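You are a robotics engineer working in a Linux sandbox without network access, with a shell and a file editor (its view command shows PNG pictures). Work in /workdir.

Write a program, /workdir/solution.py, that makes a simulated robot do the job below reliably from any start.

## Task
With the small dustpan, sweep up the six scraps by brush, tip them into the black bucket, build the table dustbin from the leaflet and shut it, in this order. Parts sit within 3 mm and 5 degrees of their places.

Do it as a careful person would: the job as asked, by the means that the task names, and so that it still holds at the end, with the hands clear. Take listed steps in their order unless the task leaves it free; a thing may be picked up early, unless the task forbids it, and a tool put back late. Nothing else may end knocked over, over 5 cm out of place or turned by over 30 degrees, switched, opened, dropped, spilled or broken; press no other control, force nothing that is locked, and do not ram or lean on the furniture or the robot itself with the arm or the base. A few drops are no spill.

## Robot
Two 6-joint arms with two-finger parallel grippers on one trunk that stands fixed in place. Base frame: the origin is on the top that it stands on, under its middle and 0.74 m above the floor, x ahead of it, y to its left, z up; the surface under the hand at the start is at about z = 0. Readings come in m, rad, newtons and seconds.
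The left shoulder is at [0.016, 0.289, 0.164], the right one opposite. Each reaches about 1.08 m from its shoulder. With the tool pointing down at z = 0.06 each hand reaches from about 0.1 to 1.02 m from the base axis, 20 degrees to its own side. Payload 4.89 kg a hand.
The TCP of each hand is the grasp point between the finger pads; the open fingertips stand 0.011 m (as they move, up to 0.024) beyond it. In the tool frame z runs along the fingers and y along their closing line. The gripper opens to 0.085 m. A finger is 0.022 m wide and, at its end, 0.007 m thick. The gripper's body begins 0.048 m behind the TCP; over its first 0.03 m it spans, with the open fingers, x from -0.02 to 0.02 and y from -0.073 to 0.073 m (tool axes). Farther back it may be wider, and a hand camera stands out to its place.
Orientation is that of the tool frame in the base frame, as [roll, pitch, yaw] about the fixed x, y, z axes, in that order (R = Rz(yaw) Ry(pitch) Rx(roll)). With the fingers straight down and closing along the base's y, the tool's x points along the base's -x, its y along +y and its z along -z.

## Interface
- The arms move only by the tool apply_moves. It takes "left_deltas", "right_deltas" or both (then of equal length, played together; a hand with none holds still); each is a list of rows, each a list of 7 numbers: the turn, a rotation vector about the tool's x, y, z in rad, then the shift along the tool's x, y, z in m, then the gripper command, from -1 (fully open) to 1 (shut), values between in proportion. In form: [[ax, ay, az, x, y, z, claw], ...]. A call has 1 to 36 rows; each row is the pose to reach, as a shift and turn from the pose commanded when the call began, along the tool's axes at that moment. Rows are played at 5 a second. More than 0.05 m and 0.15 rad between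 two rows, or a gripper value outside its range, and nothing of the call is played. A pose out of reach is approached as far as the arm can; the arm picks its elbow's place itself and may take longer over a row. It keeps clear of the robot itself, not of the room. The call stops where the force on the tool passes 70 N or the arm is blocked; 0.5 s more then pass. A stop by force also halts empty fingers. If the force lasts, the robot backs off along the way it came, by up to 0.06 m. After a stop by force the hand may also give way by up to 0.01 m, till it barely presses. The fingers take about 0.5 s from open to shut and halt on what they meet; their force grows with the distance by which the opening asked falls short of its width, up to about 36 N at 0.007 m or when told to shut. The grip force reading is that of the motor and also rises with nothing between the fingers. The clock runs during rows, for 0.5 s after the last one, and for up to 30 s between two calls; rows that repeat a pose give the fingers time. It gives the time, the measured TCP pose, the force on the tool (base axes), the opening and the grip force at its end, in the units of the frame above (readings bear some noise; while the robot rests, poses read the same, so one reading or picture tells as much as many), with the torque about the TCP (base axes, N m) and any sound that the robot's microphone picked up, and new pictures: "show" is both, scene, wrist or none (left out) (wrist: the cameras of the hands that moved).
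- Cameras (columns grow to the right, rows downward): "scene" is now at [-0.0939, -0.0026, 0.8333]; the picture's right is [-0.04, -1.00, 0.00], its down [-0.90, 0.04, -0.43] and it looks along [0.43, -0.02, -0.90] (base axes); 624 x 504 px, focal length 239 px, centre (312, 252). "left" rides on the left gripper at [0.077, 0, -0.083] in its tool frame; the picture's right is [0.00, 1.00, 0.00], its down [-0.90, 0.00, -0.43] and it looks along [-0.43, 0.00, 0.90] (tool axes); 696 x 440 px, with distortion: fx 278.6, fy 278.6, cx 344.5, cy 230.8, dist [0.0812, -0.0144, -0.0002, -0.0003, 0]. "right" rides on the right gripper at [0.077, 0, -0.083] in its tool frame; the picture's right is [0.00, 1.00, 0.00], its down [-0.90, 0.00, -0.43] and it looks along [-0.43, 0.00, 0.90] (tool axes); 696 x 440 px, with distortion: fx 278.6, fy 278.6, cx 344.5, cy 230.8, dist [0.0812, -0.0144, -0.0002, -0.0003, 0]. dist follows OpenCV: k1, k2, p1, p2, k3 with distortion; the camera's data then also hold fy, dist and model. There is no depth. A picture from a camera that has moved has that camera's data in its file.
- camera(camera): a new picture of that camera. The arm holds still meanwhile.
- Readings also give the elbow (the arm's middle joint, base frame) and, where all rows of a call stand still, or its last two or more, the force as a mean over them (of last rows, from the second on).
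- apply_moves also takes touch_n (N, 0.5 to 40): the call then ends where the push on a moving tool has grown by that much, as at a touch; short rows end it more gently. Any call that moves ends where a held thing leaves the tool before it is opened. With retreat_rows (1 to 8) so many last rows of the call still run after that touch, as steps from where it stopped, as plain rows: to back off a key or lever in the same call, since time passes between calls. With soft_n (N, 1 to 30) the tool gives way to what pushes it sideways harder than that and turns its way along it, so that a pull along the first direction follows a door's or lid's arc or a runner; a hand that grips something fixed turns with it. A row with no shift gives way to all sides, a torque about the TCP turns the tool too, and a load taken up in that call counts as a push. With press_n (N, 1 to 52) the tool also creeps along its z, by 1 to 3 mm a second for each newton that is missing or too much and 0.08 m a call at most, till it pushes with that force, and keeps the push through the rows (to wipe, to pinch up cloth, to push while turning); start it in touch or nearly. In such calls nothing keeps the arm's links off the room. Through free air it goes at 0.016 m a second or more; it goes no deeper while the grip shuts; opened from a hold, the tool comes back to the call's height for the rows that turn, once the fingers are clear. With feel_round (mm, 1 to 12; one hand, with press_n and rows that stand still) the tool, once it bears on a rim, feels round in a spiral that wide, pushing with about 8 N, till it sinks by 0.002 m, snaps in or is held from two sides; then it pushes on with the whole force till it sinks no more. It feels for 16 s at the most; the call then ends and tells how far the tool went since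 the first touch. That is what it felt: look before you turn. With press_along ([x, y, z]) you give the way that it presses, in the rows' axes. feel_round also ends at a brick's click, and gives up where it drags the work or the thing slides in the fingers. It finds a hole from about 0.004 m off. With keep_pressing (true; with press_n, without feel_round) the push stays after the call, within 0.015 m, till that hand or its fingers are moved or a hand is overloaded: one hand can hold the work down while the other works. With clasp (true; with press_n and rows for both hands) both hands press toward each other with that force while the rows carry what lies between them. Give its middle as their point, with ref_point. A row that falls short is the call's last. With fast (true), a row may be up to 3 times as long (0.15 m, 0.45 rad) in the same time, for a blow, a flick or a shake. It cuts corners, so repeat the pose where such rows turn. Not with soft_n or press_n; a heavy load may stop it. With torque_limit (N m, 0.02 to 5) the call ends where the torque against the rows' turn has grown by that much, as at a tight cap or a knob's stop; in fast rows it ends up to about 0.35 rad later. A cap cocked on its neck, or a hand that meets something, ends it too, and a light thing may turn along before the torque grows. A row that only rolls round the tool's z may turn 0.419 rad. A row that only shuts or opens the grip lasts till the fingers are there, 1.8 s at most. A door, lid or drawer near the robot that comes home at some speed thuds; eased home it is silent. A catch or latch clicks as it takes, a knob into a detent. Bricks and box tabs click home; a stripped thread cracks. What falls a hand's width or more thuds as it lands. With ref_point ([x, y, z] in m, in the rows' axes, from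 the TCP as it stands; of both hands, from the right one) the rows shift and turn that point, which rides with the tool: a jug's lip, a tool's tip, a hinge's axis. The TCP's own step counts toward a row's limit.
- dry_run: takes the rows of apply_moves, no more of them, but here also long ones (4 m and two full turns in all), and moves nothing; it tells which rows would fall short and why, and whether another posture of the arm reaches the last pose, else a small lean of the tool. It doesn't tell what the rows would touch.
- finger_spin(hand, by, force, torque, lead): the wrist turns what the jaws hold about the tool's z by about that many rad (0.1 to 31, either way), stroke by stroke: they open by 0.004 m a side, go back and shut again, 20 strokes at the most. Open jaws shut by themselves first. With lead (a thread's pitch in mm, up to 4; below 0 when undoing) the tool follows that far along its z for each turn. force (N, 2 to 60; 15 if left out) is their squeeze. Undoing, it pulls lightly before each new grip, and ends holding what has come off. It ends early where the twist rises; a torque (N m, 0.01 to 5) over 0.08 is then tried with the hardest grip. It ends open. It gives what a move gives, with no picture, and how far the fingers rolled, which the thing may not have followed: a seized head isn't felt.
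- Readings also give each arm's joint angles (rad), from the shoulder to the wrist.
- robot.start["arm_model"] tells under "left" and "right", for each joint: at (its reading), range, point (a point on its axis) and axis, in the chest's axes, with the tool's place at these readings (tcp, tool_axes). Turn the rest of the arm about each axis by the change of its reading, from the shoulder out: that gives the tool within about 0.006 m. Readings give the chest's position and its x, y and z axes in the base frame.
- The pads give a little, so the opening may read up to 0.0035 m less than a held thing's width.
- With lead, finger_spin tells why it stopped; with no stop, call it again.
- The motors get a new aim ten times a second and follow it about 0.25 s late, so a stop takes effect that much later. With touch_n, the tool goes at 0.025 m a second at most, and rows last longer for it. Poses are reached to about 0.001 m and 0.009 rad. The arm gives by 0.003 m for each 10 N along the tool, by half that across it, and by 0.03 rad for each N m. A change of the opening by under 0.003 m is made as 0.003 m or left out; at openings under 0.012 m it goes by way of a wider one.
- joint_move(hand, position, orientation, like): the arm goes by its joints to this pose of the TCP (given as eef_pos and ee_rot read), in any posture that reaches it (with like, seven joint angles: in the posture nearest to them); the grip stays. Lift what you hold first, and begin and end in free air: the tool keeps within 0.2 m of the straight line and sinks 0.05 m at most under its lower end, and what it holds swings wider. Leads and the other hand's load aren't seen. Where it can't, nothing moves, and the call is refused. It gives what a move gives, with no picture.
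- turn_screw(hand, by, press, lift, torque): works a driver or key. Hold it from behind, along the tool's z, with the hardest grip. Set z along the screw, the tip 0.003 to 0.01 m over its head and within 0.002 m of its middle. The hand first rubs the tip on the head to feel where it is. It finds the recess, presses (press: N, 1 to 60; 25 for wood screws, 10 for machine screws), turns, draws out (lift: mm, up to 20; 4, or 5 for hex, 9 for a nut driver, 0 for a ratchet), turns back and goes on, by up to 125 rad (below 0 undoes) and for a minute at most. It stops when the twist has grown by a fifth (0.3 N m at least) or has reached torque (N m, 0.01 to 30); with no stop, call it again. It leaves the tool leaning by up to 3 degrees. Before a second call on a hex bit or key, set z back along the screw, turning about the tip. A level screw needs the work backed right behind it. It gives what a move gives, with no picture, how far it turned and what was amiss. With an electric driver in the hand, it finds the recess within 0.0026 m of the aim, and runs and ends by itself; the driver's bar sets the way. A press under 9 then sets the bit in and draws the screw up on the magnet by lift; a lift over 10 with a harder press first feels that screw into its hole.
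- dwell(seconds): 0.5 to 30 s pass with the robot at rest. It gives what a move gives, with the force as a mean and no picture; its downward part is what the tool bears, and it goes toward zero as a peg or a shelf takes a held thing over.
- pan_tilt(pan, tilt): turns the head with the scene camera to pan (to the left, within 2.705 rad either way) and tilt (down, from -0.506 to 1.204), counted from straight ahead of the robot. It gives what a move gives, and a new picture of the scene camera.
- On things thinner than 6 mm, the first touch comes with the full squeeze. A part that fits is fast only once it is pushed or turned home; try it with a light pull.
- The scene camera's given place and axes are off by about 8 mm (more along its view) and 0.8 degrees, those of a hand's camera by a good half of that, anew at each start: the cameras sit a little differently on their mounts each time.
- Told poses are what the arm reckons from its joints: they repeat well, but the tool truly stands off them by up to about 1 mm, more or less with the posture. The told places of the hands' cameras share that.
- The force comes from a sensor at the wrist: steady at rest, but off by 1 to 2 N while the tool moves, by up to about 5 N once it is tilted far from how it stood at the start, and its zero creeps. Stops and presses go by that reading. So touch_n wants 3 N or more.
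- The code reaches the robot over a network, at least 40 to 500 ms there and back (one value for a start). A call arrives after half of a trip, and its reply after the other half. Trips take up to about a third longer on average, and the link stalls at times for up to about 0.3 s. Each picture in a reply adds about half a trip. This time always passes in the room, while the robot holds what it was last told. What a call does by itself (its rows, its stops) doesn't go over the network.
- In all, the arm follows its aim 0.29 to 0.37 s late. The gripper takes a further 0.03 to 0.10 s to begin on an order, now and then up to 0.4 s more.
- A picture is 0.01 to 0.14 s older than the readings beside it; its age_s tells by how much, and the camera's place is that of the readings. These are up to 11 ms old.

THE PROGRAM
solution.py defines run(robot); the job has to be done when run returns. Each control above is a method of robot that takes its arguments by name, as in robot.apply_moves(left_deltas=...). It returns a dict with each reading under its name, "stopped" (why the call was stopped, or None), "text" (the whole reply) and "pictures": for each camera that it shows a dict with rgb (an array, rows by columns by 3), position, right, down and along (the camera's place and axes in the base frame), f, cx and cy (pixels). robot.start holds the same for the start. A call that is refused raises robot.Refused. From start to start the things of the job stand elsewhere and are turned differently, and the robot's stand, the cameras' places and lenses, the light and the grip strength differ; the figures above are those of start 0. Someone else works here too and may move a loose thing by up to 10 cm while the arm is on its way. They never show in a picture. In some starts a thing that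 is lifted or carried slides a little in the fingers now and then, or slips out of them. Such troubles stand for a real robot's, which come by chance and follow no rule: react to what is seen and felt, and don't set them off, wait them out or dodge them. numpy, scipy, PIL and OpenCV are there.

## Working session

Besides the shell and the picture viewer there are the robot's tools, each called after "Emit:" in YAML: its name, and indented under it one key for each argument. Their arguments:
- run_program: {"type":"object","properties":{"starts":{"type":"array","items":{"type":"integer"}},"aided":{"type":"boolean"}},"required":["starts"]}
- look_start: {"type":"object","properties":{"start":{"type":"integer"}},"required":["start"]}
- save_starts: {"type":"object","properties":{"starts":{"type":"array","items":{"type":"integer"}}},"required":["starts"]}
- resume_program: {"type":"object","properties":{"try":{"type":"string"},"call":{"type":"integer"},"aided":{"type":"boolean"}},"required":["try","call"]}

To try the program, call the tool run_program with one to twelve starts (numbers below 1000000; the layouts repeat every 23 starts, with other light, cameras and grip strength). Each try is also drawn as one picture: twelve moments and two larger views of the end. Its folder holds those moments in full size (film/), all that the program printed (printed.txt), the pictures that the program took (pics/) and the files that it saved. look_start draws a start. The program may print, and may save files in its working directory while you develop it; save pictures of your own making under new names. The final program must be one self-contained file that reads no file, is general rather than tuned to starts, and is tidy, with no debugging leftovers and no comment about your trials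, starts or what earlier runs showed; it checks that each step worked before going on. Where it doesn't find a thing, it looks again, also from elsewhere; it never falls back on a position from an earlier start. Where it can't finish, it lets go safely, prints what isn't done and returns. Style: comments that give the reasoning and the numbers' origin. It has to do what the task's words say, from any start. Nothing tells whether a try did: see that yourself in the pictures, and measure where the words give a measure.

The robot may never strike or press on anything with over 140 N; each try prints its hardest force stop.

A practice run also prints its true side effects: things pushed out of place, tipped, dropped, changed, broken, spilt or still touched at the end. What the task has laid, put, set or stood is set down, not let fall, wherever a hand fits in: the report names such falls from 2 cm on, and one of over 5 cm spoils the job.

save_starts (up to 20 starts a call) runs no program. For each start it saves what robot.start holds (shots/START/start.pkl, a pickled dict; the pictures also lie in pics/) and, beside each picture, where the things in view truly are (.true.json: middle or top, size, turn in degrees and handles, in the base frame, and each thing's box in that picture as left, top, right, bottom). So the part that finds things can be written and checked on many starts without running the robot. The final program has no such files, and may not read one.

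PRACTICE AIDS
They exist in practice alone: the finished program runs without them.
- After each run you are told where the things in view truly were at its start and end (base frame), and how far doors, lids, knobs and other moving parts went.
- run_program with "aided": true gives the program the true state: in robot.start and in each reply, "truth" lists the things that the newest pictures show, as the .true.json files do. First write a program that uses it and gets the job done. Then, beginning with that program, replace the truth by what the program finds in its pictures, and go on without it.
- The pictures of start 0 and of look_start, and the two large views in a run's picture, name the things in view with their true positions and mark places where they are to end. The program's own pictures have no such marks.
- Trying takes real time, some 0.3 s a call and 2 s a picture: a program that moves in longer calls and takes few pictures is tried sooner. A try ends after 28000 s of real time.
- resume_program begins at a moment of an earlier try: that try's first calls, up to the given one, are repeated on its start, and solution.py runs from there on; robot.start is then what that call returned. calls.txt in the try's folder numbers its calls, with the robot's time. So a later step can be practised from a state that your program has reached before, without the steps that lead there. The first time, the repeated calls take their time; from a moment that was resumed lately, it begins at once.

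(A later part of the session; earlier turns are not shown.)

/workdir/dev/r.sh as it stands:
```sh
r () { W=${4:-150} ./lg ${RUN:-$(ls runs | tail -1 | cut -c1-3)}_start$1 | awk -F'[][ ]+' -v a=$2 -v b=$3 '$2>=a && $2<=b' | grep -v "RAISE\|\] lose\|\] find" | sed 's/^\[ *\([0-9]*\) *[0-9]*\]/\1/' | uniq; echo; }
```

```bash
cd /workdir; . dev/r.sh; export RUN=062; r 38 712 745 140; r 41 950 982 140; r 40 248 278 140; r 40 416 446 140; r 40 1004 1035 140
```

```text
716 fu plinth pic135 0.50/852 d[0.3 0.4 0. ] 0.3deg (298.3 -0.4 0.0 y-90 t0.0) 
716 sits True pic 135 0.64/397 0.64/397 (297.4 -0.3 46.0 y-90 t0.0) [-0.1 -0.9 0. ]
716 ==== 7 lay the hoop on (real 1917s)
716 seat hoop 0.01
716 close_on hoop <left w4 c1.70 at[ 0. 52. 29.] lean0>
721 fu hoop pic136 0.67/266 d[-0.2 0.6 0. ] 0.3deg (367.2 233.1 0.0 y-5 t0.0) 
723 feel left True left [-0.1 -0.2 -8.5] F [1. 0. 1.]
724 PRINT Trouble: the fingers met something on their way to the hoop.
742 locate hoop 0.58 (421.2 313.6 0.0 y-6 t0.0) 
742 fallen hoop pic 140 0.6 (421.4 313.6 0.5 y174 t0.3) 6s
742 close_on hoop <left w4 c1.75 at[ 0. 52. 29.] lean0>

954 fu plinth pic171 0.39/819 d[-0.2 -1.1 0. ] 0.2deg (271.8 16.4 0.0 y-92 t0.0) 
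954 sits True pic 171 0.52/388 0.57/399 (271.0 16.6 46.0 y-92 t0.0) [-0.1 -0.8 0. ]
954 ==== 7 lay the hoop on (real 2255s)
954 seat hoop 0.01
954 close_on hoop <left w4 c1.73 at[ 0. 52. 29.] lean0>
959 fu hoop pic172 0.55/255 d[ 0.7 -0.2 0. ] 0.1deg (423.1 198.3 0.0 y-19 t0.0) 
961 feel left True left [-0.2 0.3 -8. ] F [0. 0. 2.]
962 PRINT Trouble: the fingers met something on their way to the hoop.
980 locate hoop 0.51 (446.3 288.3 -0.0 y-18 t0.0) 
980 fallen hoop pic 176 0.53 (446.5 288.5 1.0 y-18 t0.8) 7s
980 close_on hoop <left w4 c1.75 at[ 0. 52. 29.] lean0>

248 fu brush pic40 0.73/95 d[ 1.2 -0.3 0. ] 0.2deg (437.1 -192.4 -0.0 y-10 t0.0) 
248 set_up 0.0
248 bring pan
248 close_on pan <right w18 c0.42 at[ -0. 117. 44.] lean15>
253 fu pan pic41 0.57/281 d[1.2 1.6 0. ] 0.3deg (209.7 -164.2 -0.0 y134 t0.0) 
255 feel right True left [ -4.2 -4. -22. ] F [2. 0. 2.]
256 PRINT Trouble: the fingers met something on their way to the pan.
272 locate pan 0.49 (208.6 -165.3 0.0 y134 t0.0) 
272 fallen pan pic 45 0.55 (205.8 -168.0 2.0 y134 t0.4) 9s
272 close_on pan <right w18 c0.58 at[ -0. 117. 44.] lean15>
278 fu pan pic46 0.58/285 d[-1.2 -1.2 0. ] 0.1deg (207.5 -166.6 0.0 y134 t0.0) 

422 fu bucket pic71 0.72/116 d[-0. -0.4 0. ] 0.3deg (309.3 502.5 -0.0 y82 t0.0) 
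424 feel left True left [-0.5 2.7 -4.5] F [ 1. -1. 2.]
425 PRINT Trouble: the fingers met something on their way to the bucket.
443 locate bucket 0.52 (335.1 576.8 0.0 y84 t0.0) 
443 fallen bucket pic 75 0.6 (335.3 577.6 0.4 y83 t0.3) 9s
443 close_on bucket <right w3 c3.14 at[ -5. 48. 119.] lean45>

1005 locate label 0.47 (342.5 -305.5 9.6 y73 t90.0) 
1005 bring label
1005 close_on label <right w30 c3.51 at[-22. 0. 27.] lean45>
1011 fu label pic174 0.79/137 d[-0.2 0.6 0. ] 0.3deg (342.3 -304.9 9.6 y73 t90.0) 
1013 feel right True left [-1.3 -2.8 -2.3] F [3. 0. 0.]
1014 PRINT Trouble: the fingers met something on their way to the label.
1031 locate label 0.58 (342.3 -305.7 9.6 y75 t90.0) 
1031 fallen label pic 178 0.6 (342.3 -305.8 10.2 y74 t89.4) 8s
1031 inspect label
```

```bash
cd /workdir; . dev/r.sh; export RUN=062; r 41 1440 1500 130 | grep -v "grip\|sight"|head -24; r 41 1545 1615 130 | grep -v "grip\|sight"|head -14; r 47 652 830 130 | grep -v "grip\|feel"; r 46 1038 1090 130 | grep -v "grip\|feel"
```

```text
1442 fu label pic255 0.68/105 d[ 0.3 -0.3 -0. ] 0.3deg (251.7 -187.9 7.0 y19 t90.0) 
1444 hold label pic256 0.77/102 0.77/102 d[-0.4 0.1 -0.3] r[ 0. -0.3 0.1] (251.2 -188.0 31.3 y19 t89.7) 
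1444 put left to(197.4 20.6 147.5 y178 t0.0) plinth
1450 hold label pic257 0.58/102 0.75/102 SLID d[-1.9 -0.6 2.3] r[ 0.6 -4.3 0.3] (200.5 19.3 185.1 y177 t4.1) 
1452 hold label pic258 0.66/102 0.68/102 d[0. 0.2 0.1] r[ 0. 0.3 -0. ] (196.9 19.8 186.2 y177 t0.4) 
1455 feel left True left [ 0.1 -0.1 -16.1] F [-2. 0. -2.]
1457 hold label pic259 0.67/102 0.70/102 d[0.1 0.1 0.2] r[-0.1 0.4 0. ] (197.9 20.0 185.7 y178 t0.2) 
1460 feel left True left [ 0.1 -0.1 -15.7] F [-2. 1. -1.]
1462 hold label pic260 0.65/102 0.69/102 d[0.1 0.2 0.2] r[ 0. 0.1 -0. ] (199.0 19.8 185.9 y177 t0.7) 
1465 feel left True left [ -0. -0.1 -15.9] F [-2. 0. -2.]
1467 hold label pic261 0.67/102 0.68/102 d[0.1 0.1 0.2] r[ 0.1 0.3 -0.1] (195.0 19.3 186.2 y177 t0.1) 
1470 feel left True left [ -0. 0.1 -16. ] F [-1. 0. -1.]
1472 hold label pic262 0.63/102 0.62/102 d[0.2 0. 0.3] r[ 0. 0.3 -0. ] (197.1 21.5 186.1 y177 t0.2) 
1475 feel left True left [ -0.1 -0.4 -15.6] F [-0. 0. -2.]
1477 hold label pic263 0.64/102 0.67/102 d[ 0. -0. 0.2] r[ 0. 0.1 -0. ] (197.2 17.8 186.3 y178 t0.2) 
1480 feel left True left [ -0.8 0.9 -12.7] F [-1. 0. -2.]
1481 feel left True left [ -0.5 -0.1 -13. ] F [-1. 0. -2.]
1483 hold label pic264 0.70/102 0.73/102 d[0.1 0.3 0.2] r[ 0.1 0.4 -0. ] (200.3 21.6 185.9 y180 t0.2) 
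1485 hold label pic265 0.66/102 0.69/102 d[0.1 0.2 0.2] r[ 0. 0.3 -0. ] (196.2 19.8 185.6 y178 t0.2) 
1488 feel left True left [ 0.3 0.1 -15.9] F [-1. 1. -2.]
1490 hold label pic266 0.64/102 0.68/102 d[0.3 0.2 0.4] r[ 0.1 0.3 -0. ] (194.5 17.0 185.8 y178 t0.0) 
1493 feel left True left [ 0.2 0. -15.4] F [-1. 1. -2.]
1494 feel left True left [ 0.2 0. -15.5] F [-1. -0. -2.]
1496 hold label pic267 0.66/102 0.70/102 d[0.4 0.2 0.4] r[ 0.1 0.4 -0. ] (197.5 18.8 185.4 y177 t0.3) 
1550 fu label pic275 0.76/114 d[-0.4 -1.1 0. ] 0.2deg (249.5 -188.2 7.0 y18 t90.0) 
1554 fu label pic276 0.68/105 d[-0.1 -0.2 -0. ] 0.2deg (249.3 -188.0 7.1 y18 t90.4) 
1556 hold label pic277 0.85/100 0.85/100 d[ 0. 0. -0.] r[ 0. -0.5 0.1] (249.0 -188.0 31.7 y18 t89.9) 
1556 put left to(197.4 20.6 147.5 y178 t0.0) plinth
1562 hold label pic278 0.61/100 0.83/100 SLID d[-1.8 -0.6 3.9] r[ 0.9 -2.9 0.5] (201.6 20.2 183.2 y177 t2.7) 
1564 hold label pic279 0.68/100 0.69/100 d[-0.2 -0. -0.1] r[-0.1 -0.1 0. ] (195.1 20.1 186.6 y178 t0.5) 
1567 feel left True left [ 0.3 -0.4 -16.1] F [-2. 1. -2.]
1569 hold label pic280 0.69/100 0.71/100 d[-0.3 0.1 -0.1] r[-0.1 0.4 0. ] (195.3 20.5 185.5 y178 t0.7) 
1572 feel left True left [ -0.2 0. -15.8] F [-1. 1. -3.]
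1574 hold label pic281 0.80/100 0.80/100 d[-0.2 0.1 -0.2] r[ 0. -0.5 -0. ] (198.1 20.7 185.9 y178 t1.4) 
1577 feel left True left [ -0.6 0.6 -16.1] F [-1. 1. -2.]
1579 hold label pic282 0.66/100 0.68/100 d[-0.2 0. -0. ] r[-0.1 0. 0. ] (194.1 20.3 185.9 y178 t0.6) 
1582 feel left True left [ 0.1 -0.4 -15.9] F [-2. -0. -2.]
1584 hold label pic283 0.69/100 0.70/100 d[-0.2 0.3 -0.1] r[-0.1 -0.1 0. ] (195.7 23.0 186.1 y178 t0.3) 
652 STOPPED stopped in row 26 (left hand): the held thing left the tool; the commanded pose is now the measured one
652 PRINT Trouble: the left hand stopped in row 26 (left hand): the held thing left the tool; the commanded pose is now th
669 locate pod 0.57 (497.4 297.3 0.0 y-1 t0.0) 
669 fallen pod pic 129 0.66 (498.6 298.6 0.5 y-128 t4.2) 6s
669 inspect pod
683 locate pod 0.46 (497.5 297.8 0.0 y2 t0.0) 
683 fallen pod pic 132 0.58 (497.7 297.9 -0.2 y142 t1.2) 4s
683 drag pod
708 locate pod 0.57 (449.1 210.9 0.0 y-0 t0.0) 
708 fallen pod pic 136 0.63 (449.6 209.8 0.1 y60 t2.7) 5s
708 inspect pod
721 locate pod 0.45 (448.8 211.3 0.0 y-2 t0.0) 
721 fallen pod pic 139 0.51 (448.7 211.4 24.3 y53 t176.1) 4s
721 drag pod
746 locate pod 0.52 (431.0 112.8 0.0 y-2 t0.0) 
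746 fallen pod pic 143 0.62 (431.2 111.4 0.1 y-27 t2.7) 6s
746 inspect pod
759 locate pod 0.47 (430.5 113.2 -0.0 y-4 t0.0) 
759 fallen pod pic 146 0.58 (430.1 113.6 24.4 y-138 t175.6) 4s
759 bring pod
759 close_on pod <right w28 c4.35 at[ 3. 15. -1.] lean46>
770 fu pod pic147 0.79/87 d[0.9 0.3 0. ] 0.2deg (431.0 113.9 24.4 y-138 t175.6) 
774 fu pod pic148 0.61/55 d[ 0.3 -0.5 0.1] 0.0deg (431.7 113.6 24.5 y-144 t175.5) 
776 hold pod pic149 0.90/49 0.92/49 d[0.1 0. 0. ] r[-0.1 0.1 -0.1] (431.7 113.3 49.0 y-146 t175.5) 
776 put right to(384.7 -181.0 13.8 y-157 t90.0)
781 hold pod pic150 0.22/49 0.23/49 d[0.1 0. 0. ] r[-0.1 0.1 -0.1] (384.3 -180.8 38.8 y-157 t90.1) 
809 locate pod 0.52 (430.9 113.6 0.0 y-1 t0.0) 
809 inspect pod
822 locate pod 0.48 (430.8 113.9 0.0 y-4 t0.0) 
822 close_on pod <left w28 c4.38 at[ 3. 15. -1.] lean46>
828 fu pod pic158 0.58/87 d[-0.3 -0.2 0. ] 0.0deg (430.5 113.6 23.9 y-4 t180.0) 

1038 STOPPED stopped in row 18 (right hand): the held thing left the tool; the commanded pose is now the measured one
1038 PRINT Trouble: the right hand stopped in row 18 (right hand): the held thing left the tool; the commanded pose is now 
1056 locate label 0.56 (317.4 -112.1 9.6 y158 t90.0) 
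1056 fallen label pic 195 0.6 (317.4 -111.7 9.7 y159 t90.0) 10s
1056 inspect label
1068 locate label 0.55 (317.6 -111.9 9.6 y159 t90.0) 
1068 fallen label pic 198 0.57 (317.5 -111.8 9.6 y159 t89.5) 7s
1068 PRINT Trouble: no hand can take the label as it is needed.
1068 bring label
1068 close_on label <right w30 c1.25 at[-22. 0. 7.] lean0>
1073 fu label pic199 0.58/165 d[-0.1 -0. 0. ] 0.3deg (317.6 -111.9 9.6 y158 t90.0) 
1077 fu label pic200 0.55/122 d[ 0.7 -0.4 -0. ] 0.0deg (318.6 -111.6 9.6 y158 t90.1) 
1079 hold label pic201 0.81/99 0.82/99 d[-0.2 -0. -0.1] r[ 0. -0.1 -0. ] (318.2 -111.8 34.6 y158 t89.9) 
1079 put right to(340.2 -204.0 9.6 y159 t90.0)
1083 hold label pic202 0.76/99 0.76/99 d[-0. -0.3 0. ] r[ 0.1 0.1 -0. ] (340.2 -204.0 34.2 y158 t90.1) 
1089 fu label pic203 0.59/165 d[-0.4 0.2 0. ] 0.8deg (339.8 -204.0 9.6 y158 t90.0) 
1089 bring label
1089 close_on label <right w30 c2.16 at[-19. 0. 30.] lean45>
```

```bash
cd /workdir; ls; wc -l src/*.py; cat dev/cfg.json; cat src/60_mover.py
```

```text
build.py
dev
layouts.py
lg
pics
plotlay.py
runs
shots
solution.py
src
src_048
src_055
src_056
src_057
src_058
src_062
start0
   119 src/10_geometry.py
   153 src/20_body.py
   107 src/30_rig.py
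   113 src/40_shapes.py
    68 src/41_parts.py
   273 src/50_sight.py
    43 src/52_calibration.py
   300 src/54_search.py
    90 src/56_grasps.py
   226 src/60_mover.py
   210 src/62_watcher.py
   596 src/64_handler.py
   314 src/70_sweep.py
   260 src/80_build.py
    25 src/90_run.py
  2897 total
{"cap":1500,"snap":"/workdir/runs/062_start36/snap1.pkl","exp":"/workdir/dev/exp_wrist.py","tilts":[10,30,60]}
# ---------------------------------------------------------------------------------------
# Finding the way.
# ---------------------------------------------------------------------------------------

# Room that is kept free. A hand at work moves slowly and has just looked; under way it lags
# and cuts corners. The robot itself refuses to bring a hand within 35 mm of its own links.
WORK, TRANSIT, OWN_ROOM, ARMS_APART = 0.0012, 0.012, 0.038, 0.035
# The arm's balls are rough and need more; least so the last six, which lie on the tool's axis.
ARM_ROOM = np.repeat([0.011, 0.006], [ARM_BALLS.stop - ARM_BALLS.start - 6, 6])
WAITING = {"right": shift(0.42, -0.40, 0.38) @ DOWN, "left": shift(0.45, 0.27, 0.38) @ DOWN}
MARKS = np.array([(0, 0, 0), (0.077, 0, -0.083), (0, 0, -HAND_LENGTH)])      # the TCP, the camera and the wrist


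def lean_of(poses):
    """How far a tool leans from straight down."""
    return np.arccos(np.clip(-poses[..., 2, 2], -1, 1))


class Mover(Rig):
    """Moves the arms clear of the things, of the robot and of each other."""

    def __init__(self, robot):
        super().__init__(robot)
        self.things = []
        self.barred = {hand: np.zeros((0, *MARKS.shape)) for hand in HANDS}      # the marks of poses that the robot refused
        self.trail = collections.deque(maxlen=6)      # the last paths, each with the hand that went along it

    def others(self, *things):
        """All things but these and their riders."""
        group = [member for thing in things if thing for member in thing.group()]
        return [thing for thing in self.things if thing not in group]

    def load_points(self, hand):
        return apply(inverse(self.pose(hand)), self.load[hand].points()) if self.load[hand] else NO_LOAD

    def balls(self, hand, poses=None):
        """The figure of an arm with its present opening and load; by default, as it stands."""
        return figure(hand, self.pose(hand)[None] if poses is None else poses, self.gap(hand), self.load_points(hand))

    def slack(self, hand, poses, gaps, things, spare, load=NO_LOAD, other_arm=None):
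        """By how much each tool pose (rows) keeps more than the room due, for each ball of the
        robot and each other limit (columns). The other arm counts by the balls given, or else
        by its fixed column."""
        balls = figure(hand, poses, gaps, load)
        arm, hands, loads = balls[:, ARM_BALLS], balls[:, HAND_BALLS], balls[:, LOAD_BALLS]
        if other_arm is None:
            other_arm = self.balls(OTHER[hand])[0, COLUMN]

        def room(some, within):
            return np.minimum(distance_to(things, some[..., :3], within), some[..., 2]) - some[..., 3]

        # A small load is not carried over a deep thing, from which it could not be got out again.
        small = len(load) and norm(np.ptp(load, axis=0)) < 0.125
        mouths = [thing.room(loads[..., :3]).min(1) - spare / 2 for thing in things if small and thing.name in ("bucket", "shell")]
        # The balls round the gripper's body and links are rougher than those of the pads, and a load may sag.
        rough = np.minimum(HAND[:, 5] - HAND[:, 5].min(), 0.003)
        return np.column_stack([
            room(arm, 0.095) - ARM_ROOM - spare, room(hands, 0.06) - spare - rough, room(loads, 0.03) - 1.7 * spare,
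            0.1 * joints(hand, poses)[1], *mouths,
            ball_gaps(hands, balls[:, LOWER_ARM]) - OWN_ROOM, ball_gaps(hands, balls[:, FOREARM_BALLS]) - 0.015,
            ball_gaps(balls[:, WRIST_BALLS], balls[:, LOWER_ARM]) - 0.02, ball_gaps(loads, balls[:, :WRIST_BALLS.start]) - 0.015,
            ball_gaps(balls[:, ARM_BALLS.start:], MAST) - 0.018, ball_gaps(balls[:, FOREARM_BALLS.stop:LOAD_BALLS.start], TRUNK),
            self.off_barred(hand, poses), ball_gaps(balls[:, ARM_BALLS.start:], other_arm) - ARMS_APART])

    def off_barred(self, hand, poses):
        return norm(carried(poses, MARKS)[:, None] - self.barred[hand]).max(2).min(1, initial=1.0) - 0.05

    def route(self, hand, start, goal, gap, things, load=NO_LOAD, other_arm=None, low=False):
        """Legs that lead from start to goal, or None. The hand rises no higher than it must, so that
        a thing which slips out does not fall far; to stay low it may also go round what is tall."""
        def check(poses):
            return self.slack(hand, poses, gap, things, TRANSIT, load, other_arm)

        ends = np.stack([start, goal])
        tight = check(ends)
        if self.slack(hand, ends[1:], gap, things, 0, load, other_arm).min() < -0.002:
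            return None

        def free(poses):
            # Where an end is in a tight spot, the room is won back as the hand gets away from it.
            away = [0.1 * norm(poses[:, :2, 3] - end[:2, 3]) + 0.01 * norm(rotvec(inverse(end) @ poses)) for end in ends]
            due = np.minimum(np.minimum(tight[0] + away[0][:, None], tight[1] + away[1][:, None]), 0) - 0.0007
            return (check(poses) >= due).all()

        def swung(a, b):
            for winding in (0, 1, -1):
                poses = swing(hand, a, b, winding)
                if joints(hand, poses)[1].min() > min(joints(hand, ends)[1].min(), 0) - 0.02 and free(poses[::4]) and free(poses):
                    return poses
            return None

        if apart(start, goal)[0] < 0.05 and apart(start, goal)[1] < 0.3 and free(line(start, goal, 0.008)):
            return [line(start, goal)]
        tops = [[start], [goal]]
        for height in np.arange(min(start[2, 3], goal[2, 3]), 0.48, 0.03):
            for top in tops:
                if top[-1][2, 3] < height < top[-1][2, 3] + 0.031 and free(line(top[-1], raised(top[-1], height), 0.01)):
                    top.append(raised(top[-1], height))
            a, b = tops[0][-1], tops[1][-1]
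            if height < max(a[2, 3], b[2, 3]) + 1e-6 and (across := swung(a, b)) is not None:
                return [line(start, a), across, line(b, goal)]
            if low and 0.045 < height - ends[:, 2, 3].max() < 0.075 and (legs := self.detour(hand, tops, check, swung, (height - 0.03, height))):
                return legs
        return self.detour(hand, tops, check, swung, (0.2, 0.5))

    def detour(self, hand, tops, check, swung, heights):
        """Legs by way of a third pose, drawn at random between two heights; tops are the poses above
        the start and the goal that can be reached straight up."""
        start, goal = tops[0][0], tops[1][0]
        vias = np.array([shift(*RANDOM.uniform((0.1, -0.65, heights[0]), (0.65, 0.65, heights[1])) - end[:3, 3]) @ end for end in (start, goal) * 150])
        vias[:, :3, :3] = Rotation.from_rotvec(RANDOM.uniform(-2, 2, (len(vias), 1)) * UP).as_matrix() @ vias[:, :3, :3]
        vias = vias[joints(hand, vias)[1] > 0.1]
        vias = vias[check(vias).min(1) > 0]
        vias = vias[np.argsort(norm(vias[:, :3, 3] - start[:3, 3]) + norm(vias[:, :3, 3] - goal[:3, 3]))]
        # The shortest ways are much alike, so ever fewer are tried as they get longer.
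        for via in vias[np.unique((np.linspace(0, 1, 40, endpoint=False) ** 2 * len(vias)).astype(int))] if len(vias) else ():
            a, b = ([pose for pose in top if pose[2, 3] <= via[2, 3] or pose is top[0]][-1] for top in tops)
            if (there := swung(a, via)) is not None and (back := swung(via, b)) is not None:
                return [line(start, a), there, back, line(b, goal)]
        return None

    def parkings(self, hand, busy):
        """Eight distinct poses, the nearest first, in which this arm is clear of the things and of these balls."""
        here, side = self.pose(hand), MIRROR[hand]
        poses = [raised(here, height) for height in (0.25, 0.35)]
        for bearing, reach, height in itertools.product(np.arange(-140, 70, 20) * DEG, (0.3, 0.42, 0.55), (0.25, 0.38, 0.5)):
            place = (SHOULDER * (1, 1, 0) + (reach * math.cos(bearing), reach * math.sin(bearing), height)) * side
            if self.load[hand]:
                poses += [shift(*place) @ turn(z=yaw) @ shift(*-here[:3, 3]) @ here for yaw in (-1, 0, 1)]
            else:
                poses.append(shift(*place) @ turn(z=bearing * side[1]) @ DOWN)
        poses = np.array(poses)
        poses = poses[joints(hand, poses)[1] > 0]
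        poses = poses[self.slack(hand, poses, self.gap(hand), self.others(self.load[hand]), TRANSIT, self.load_points(hand),
                                 self.balls(OTHER[hand])[0]).min(1) > 0]
        gaps = np.array([ball_gaps(balls, busy) for balls in self.balls(hand, poses)[:, ARM_BALLS.start:]])
        # An arm that waits on its own side is least likely to be in the way again.
        cost = 0.5 * norm(poses[:, :3, 3] - here[:3, 3]) + norm(poses[:, :3, 3] - WAITING[hand][:3, 3]) - 3 * np.minimum(gaps, 0.15)
        found = []
        for i in np.argsort(cost):
            if gaps[i] > ARMS_APART and len(found) < 8 and all(norm(carried(poses[i] - pose[None], MARKS)).max() > 0.09 for pose in found):
                found.append(poses[i])
        return found

    def in_the_way(self, hand, busy):
        return ball_gaps(self.balls(hand)[0, ARM_BALLS.start:], busy) < ARMS_APART

    def my_route(self, hand, goal, other_arm=None):
        load = self.load[hand]
        return self.route(hand, self.pose(hand), goal, self.gap(hand), self.others(load), self.load_points(hand), other_arm, bool(load))

    def run_legs(self, hand, legs, then=()):
        """Runs the legs and returns True, unless the robot would refuse one of their poses or of
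        those that come then. Such a pose is barred from later plans."""
        if sum(map(len, [*legs, then])) > 1 and (pose := self.refused(hand, np.array([*np.concatenate(legs), *then]))) is not None:
            self.barred[hand] = np.concatenate([self.barred[hand], carried(pose[None], MARKS)])
            return False
        if sum(map(len, legs)) > 1:
            self.trail.append((hand, np.concatenate([self.pose(hand)[None], *legs])))
        for leg in legs:
            if max(apart(self.pose(hand), leg[-1])) > 0.002 or len(leg) > 1:
                self.follow(hand, leg, 0.6 if self.load[hand] else 1.0)
        return True

    def make_way(self, hand, busy):
        """Legs that take this arm out of the space of these balls: each way that there is."""
        if not self.in_the_way(hand, busy):
            yield [self.pose(hand)[None]]
        for pose in self.parkings(hand, busy):
            if legs := self.my_route(hand, pose, self.balls(OTHER[hand])[0]):
                yield legs

    def withdraw(self, hand):
        """Takes an arm to its own side. Where the arms hem each other in, they first go back the ways they came."""
        middle = np.array([(x, 0.1 * MIRROR[hand][1], z, 0.2) for x in (0.1, 0.3, 0.5) for z in (0, 0.25, 0.5)], "f4")
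        while not (legs := next(self.make_way(hand, middle), [])) and self.trail:
            last, path = self.trail.pop()
            path = np.concatenate([line(self.pose(last), path[-1]), path[::-1]])
            if all(self.slack(last, poses, self.gap(last), self.others(self.load[last]), spare, self.load_points(last),
                              self.balls(OTHER[last])[0]).min() > -0.003 for poses, spare in ((path, 0), (path[-1:], TRANSIT))):
                self.follow(last, path, 0.6)
        self.run_legs(hand, legs)

    def plan(self, hand, goal, work, later):
        """Legs on which the other arm makes way, and legs for this hand to its goal; or None. Best is if the
        other arm is clear of the shortest route and of this hand's later poses, and not only of the work."""
        other = OTHER[hand]
        if legs := self.my_route(hand, goal):
            for path in [[*legs, later]] * bool(len(later)) + [legs]:
                for aside in self.make_way(other, np.concatenate([work, thinned(self.balls(hand, np.concatenate(path)))])):
                    return aside, legs
            for aside in self.make_way(other, work):
                if legs := self.my_route(hand, goal, self.balls(other, aside[-1][-1:])[0]):
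                    return aside, legs
        return None

    def travel(self, hand, goal, then=(), later=(), sight=np.zeros((0, 4), "f4"), other_stays=False):
        """Takes a hand to a pose. The other arm first makes way, also for the poses that this
        hand takes then and for the balls round a line of sight, unless it is to stay."""
        ahead = np.array([goal, *then])
        for attempt in range(4):
            if self.off_barred(hand, ahead).min() < 0:
                break
            if other_stays:
                plan = [], self.my_route(hand, goal, self.balls(OTHER[hand])[0])
            else:
                work = np.concatenate([thinned(self.balls(hand, ahead)), sight])
                plan = self.plan(hand, goal, work, later)
                if not plan and self.my_route(hand, goal):
                    self.withdraw(hand)
                    plan = self.plan(hand, goal, work, later)
            if not plan or not plan[1]:
                if not self.load[hand] or attempt >= 2:      # detours are drawn at random, and worth more tries with a load
                    break
            elif self.run_legs(OTHER[hand], plan[0]) and self.run_legs(hand, plan[1], then):
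                return
        raise NoWay(f"the {hand} hand finds no way to {goal[:3, 3].round(2)}")


def thinned(balls):
    """One list of the balls of several figures, with one ball left of all that nearly coincide."""
    balls = balls[:, ARM_BALLS.start:].reshape(-1, 4)
    balls = balls[np.argsort(-balls[:, 3], kind="stable")]
    return balls[np.unique(np.rint(balls[:, :3] / 0.02), axis=0, return_index=True)[1]] + np.float32((0, 0, 0, 0.008))
```

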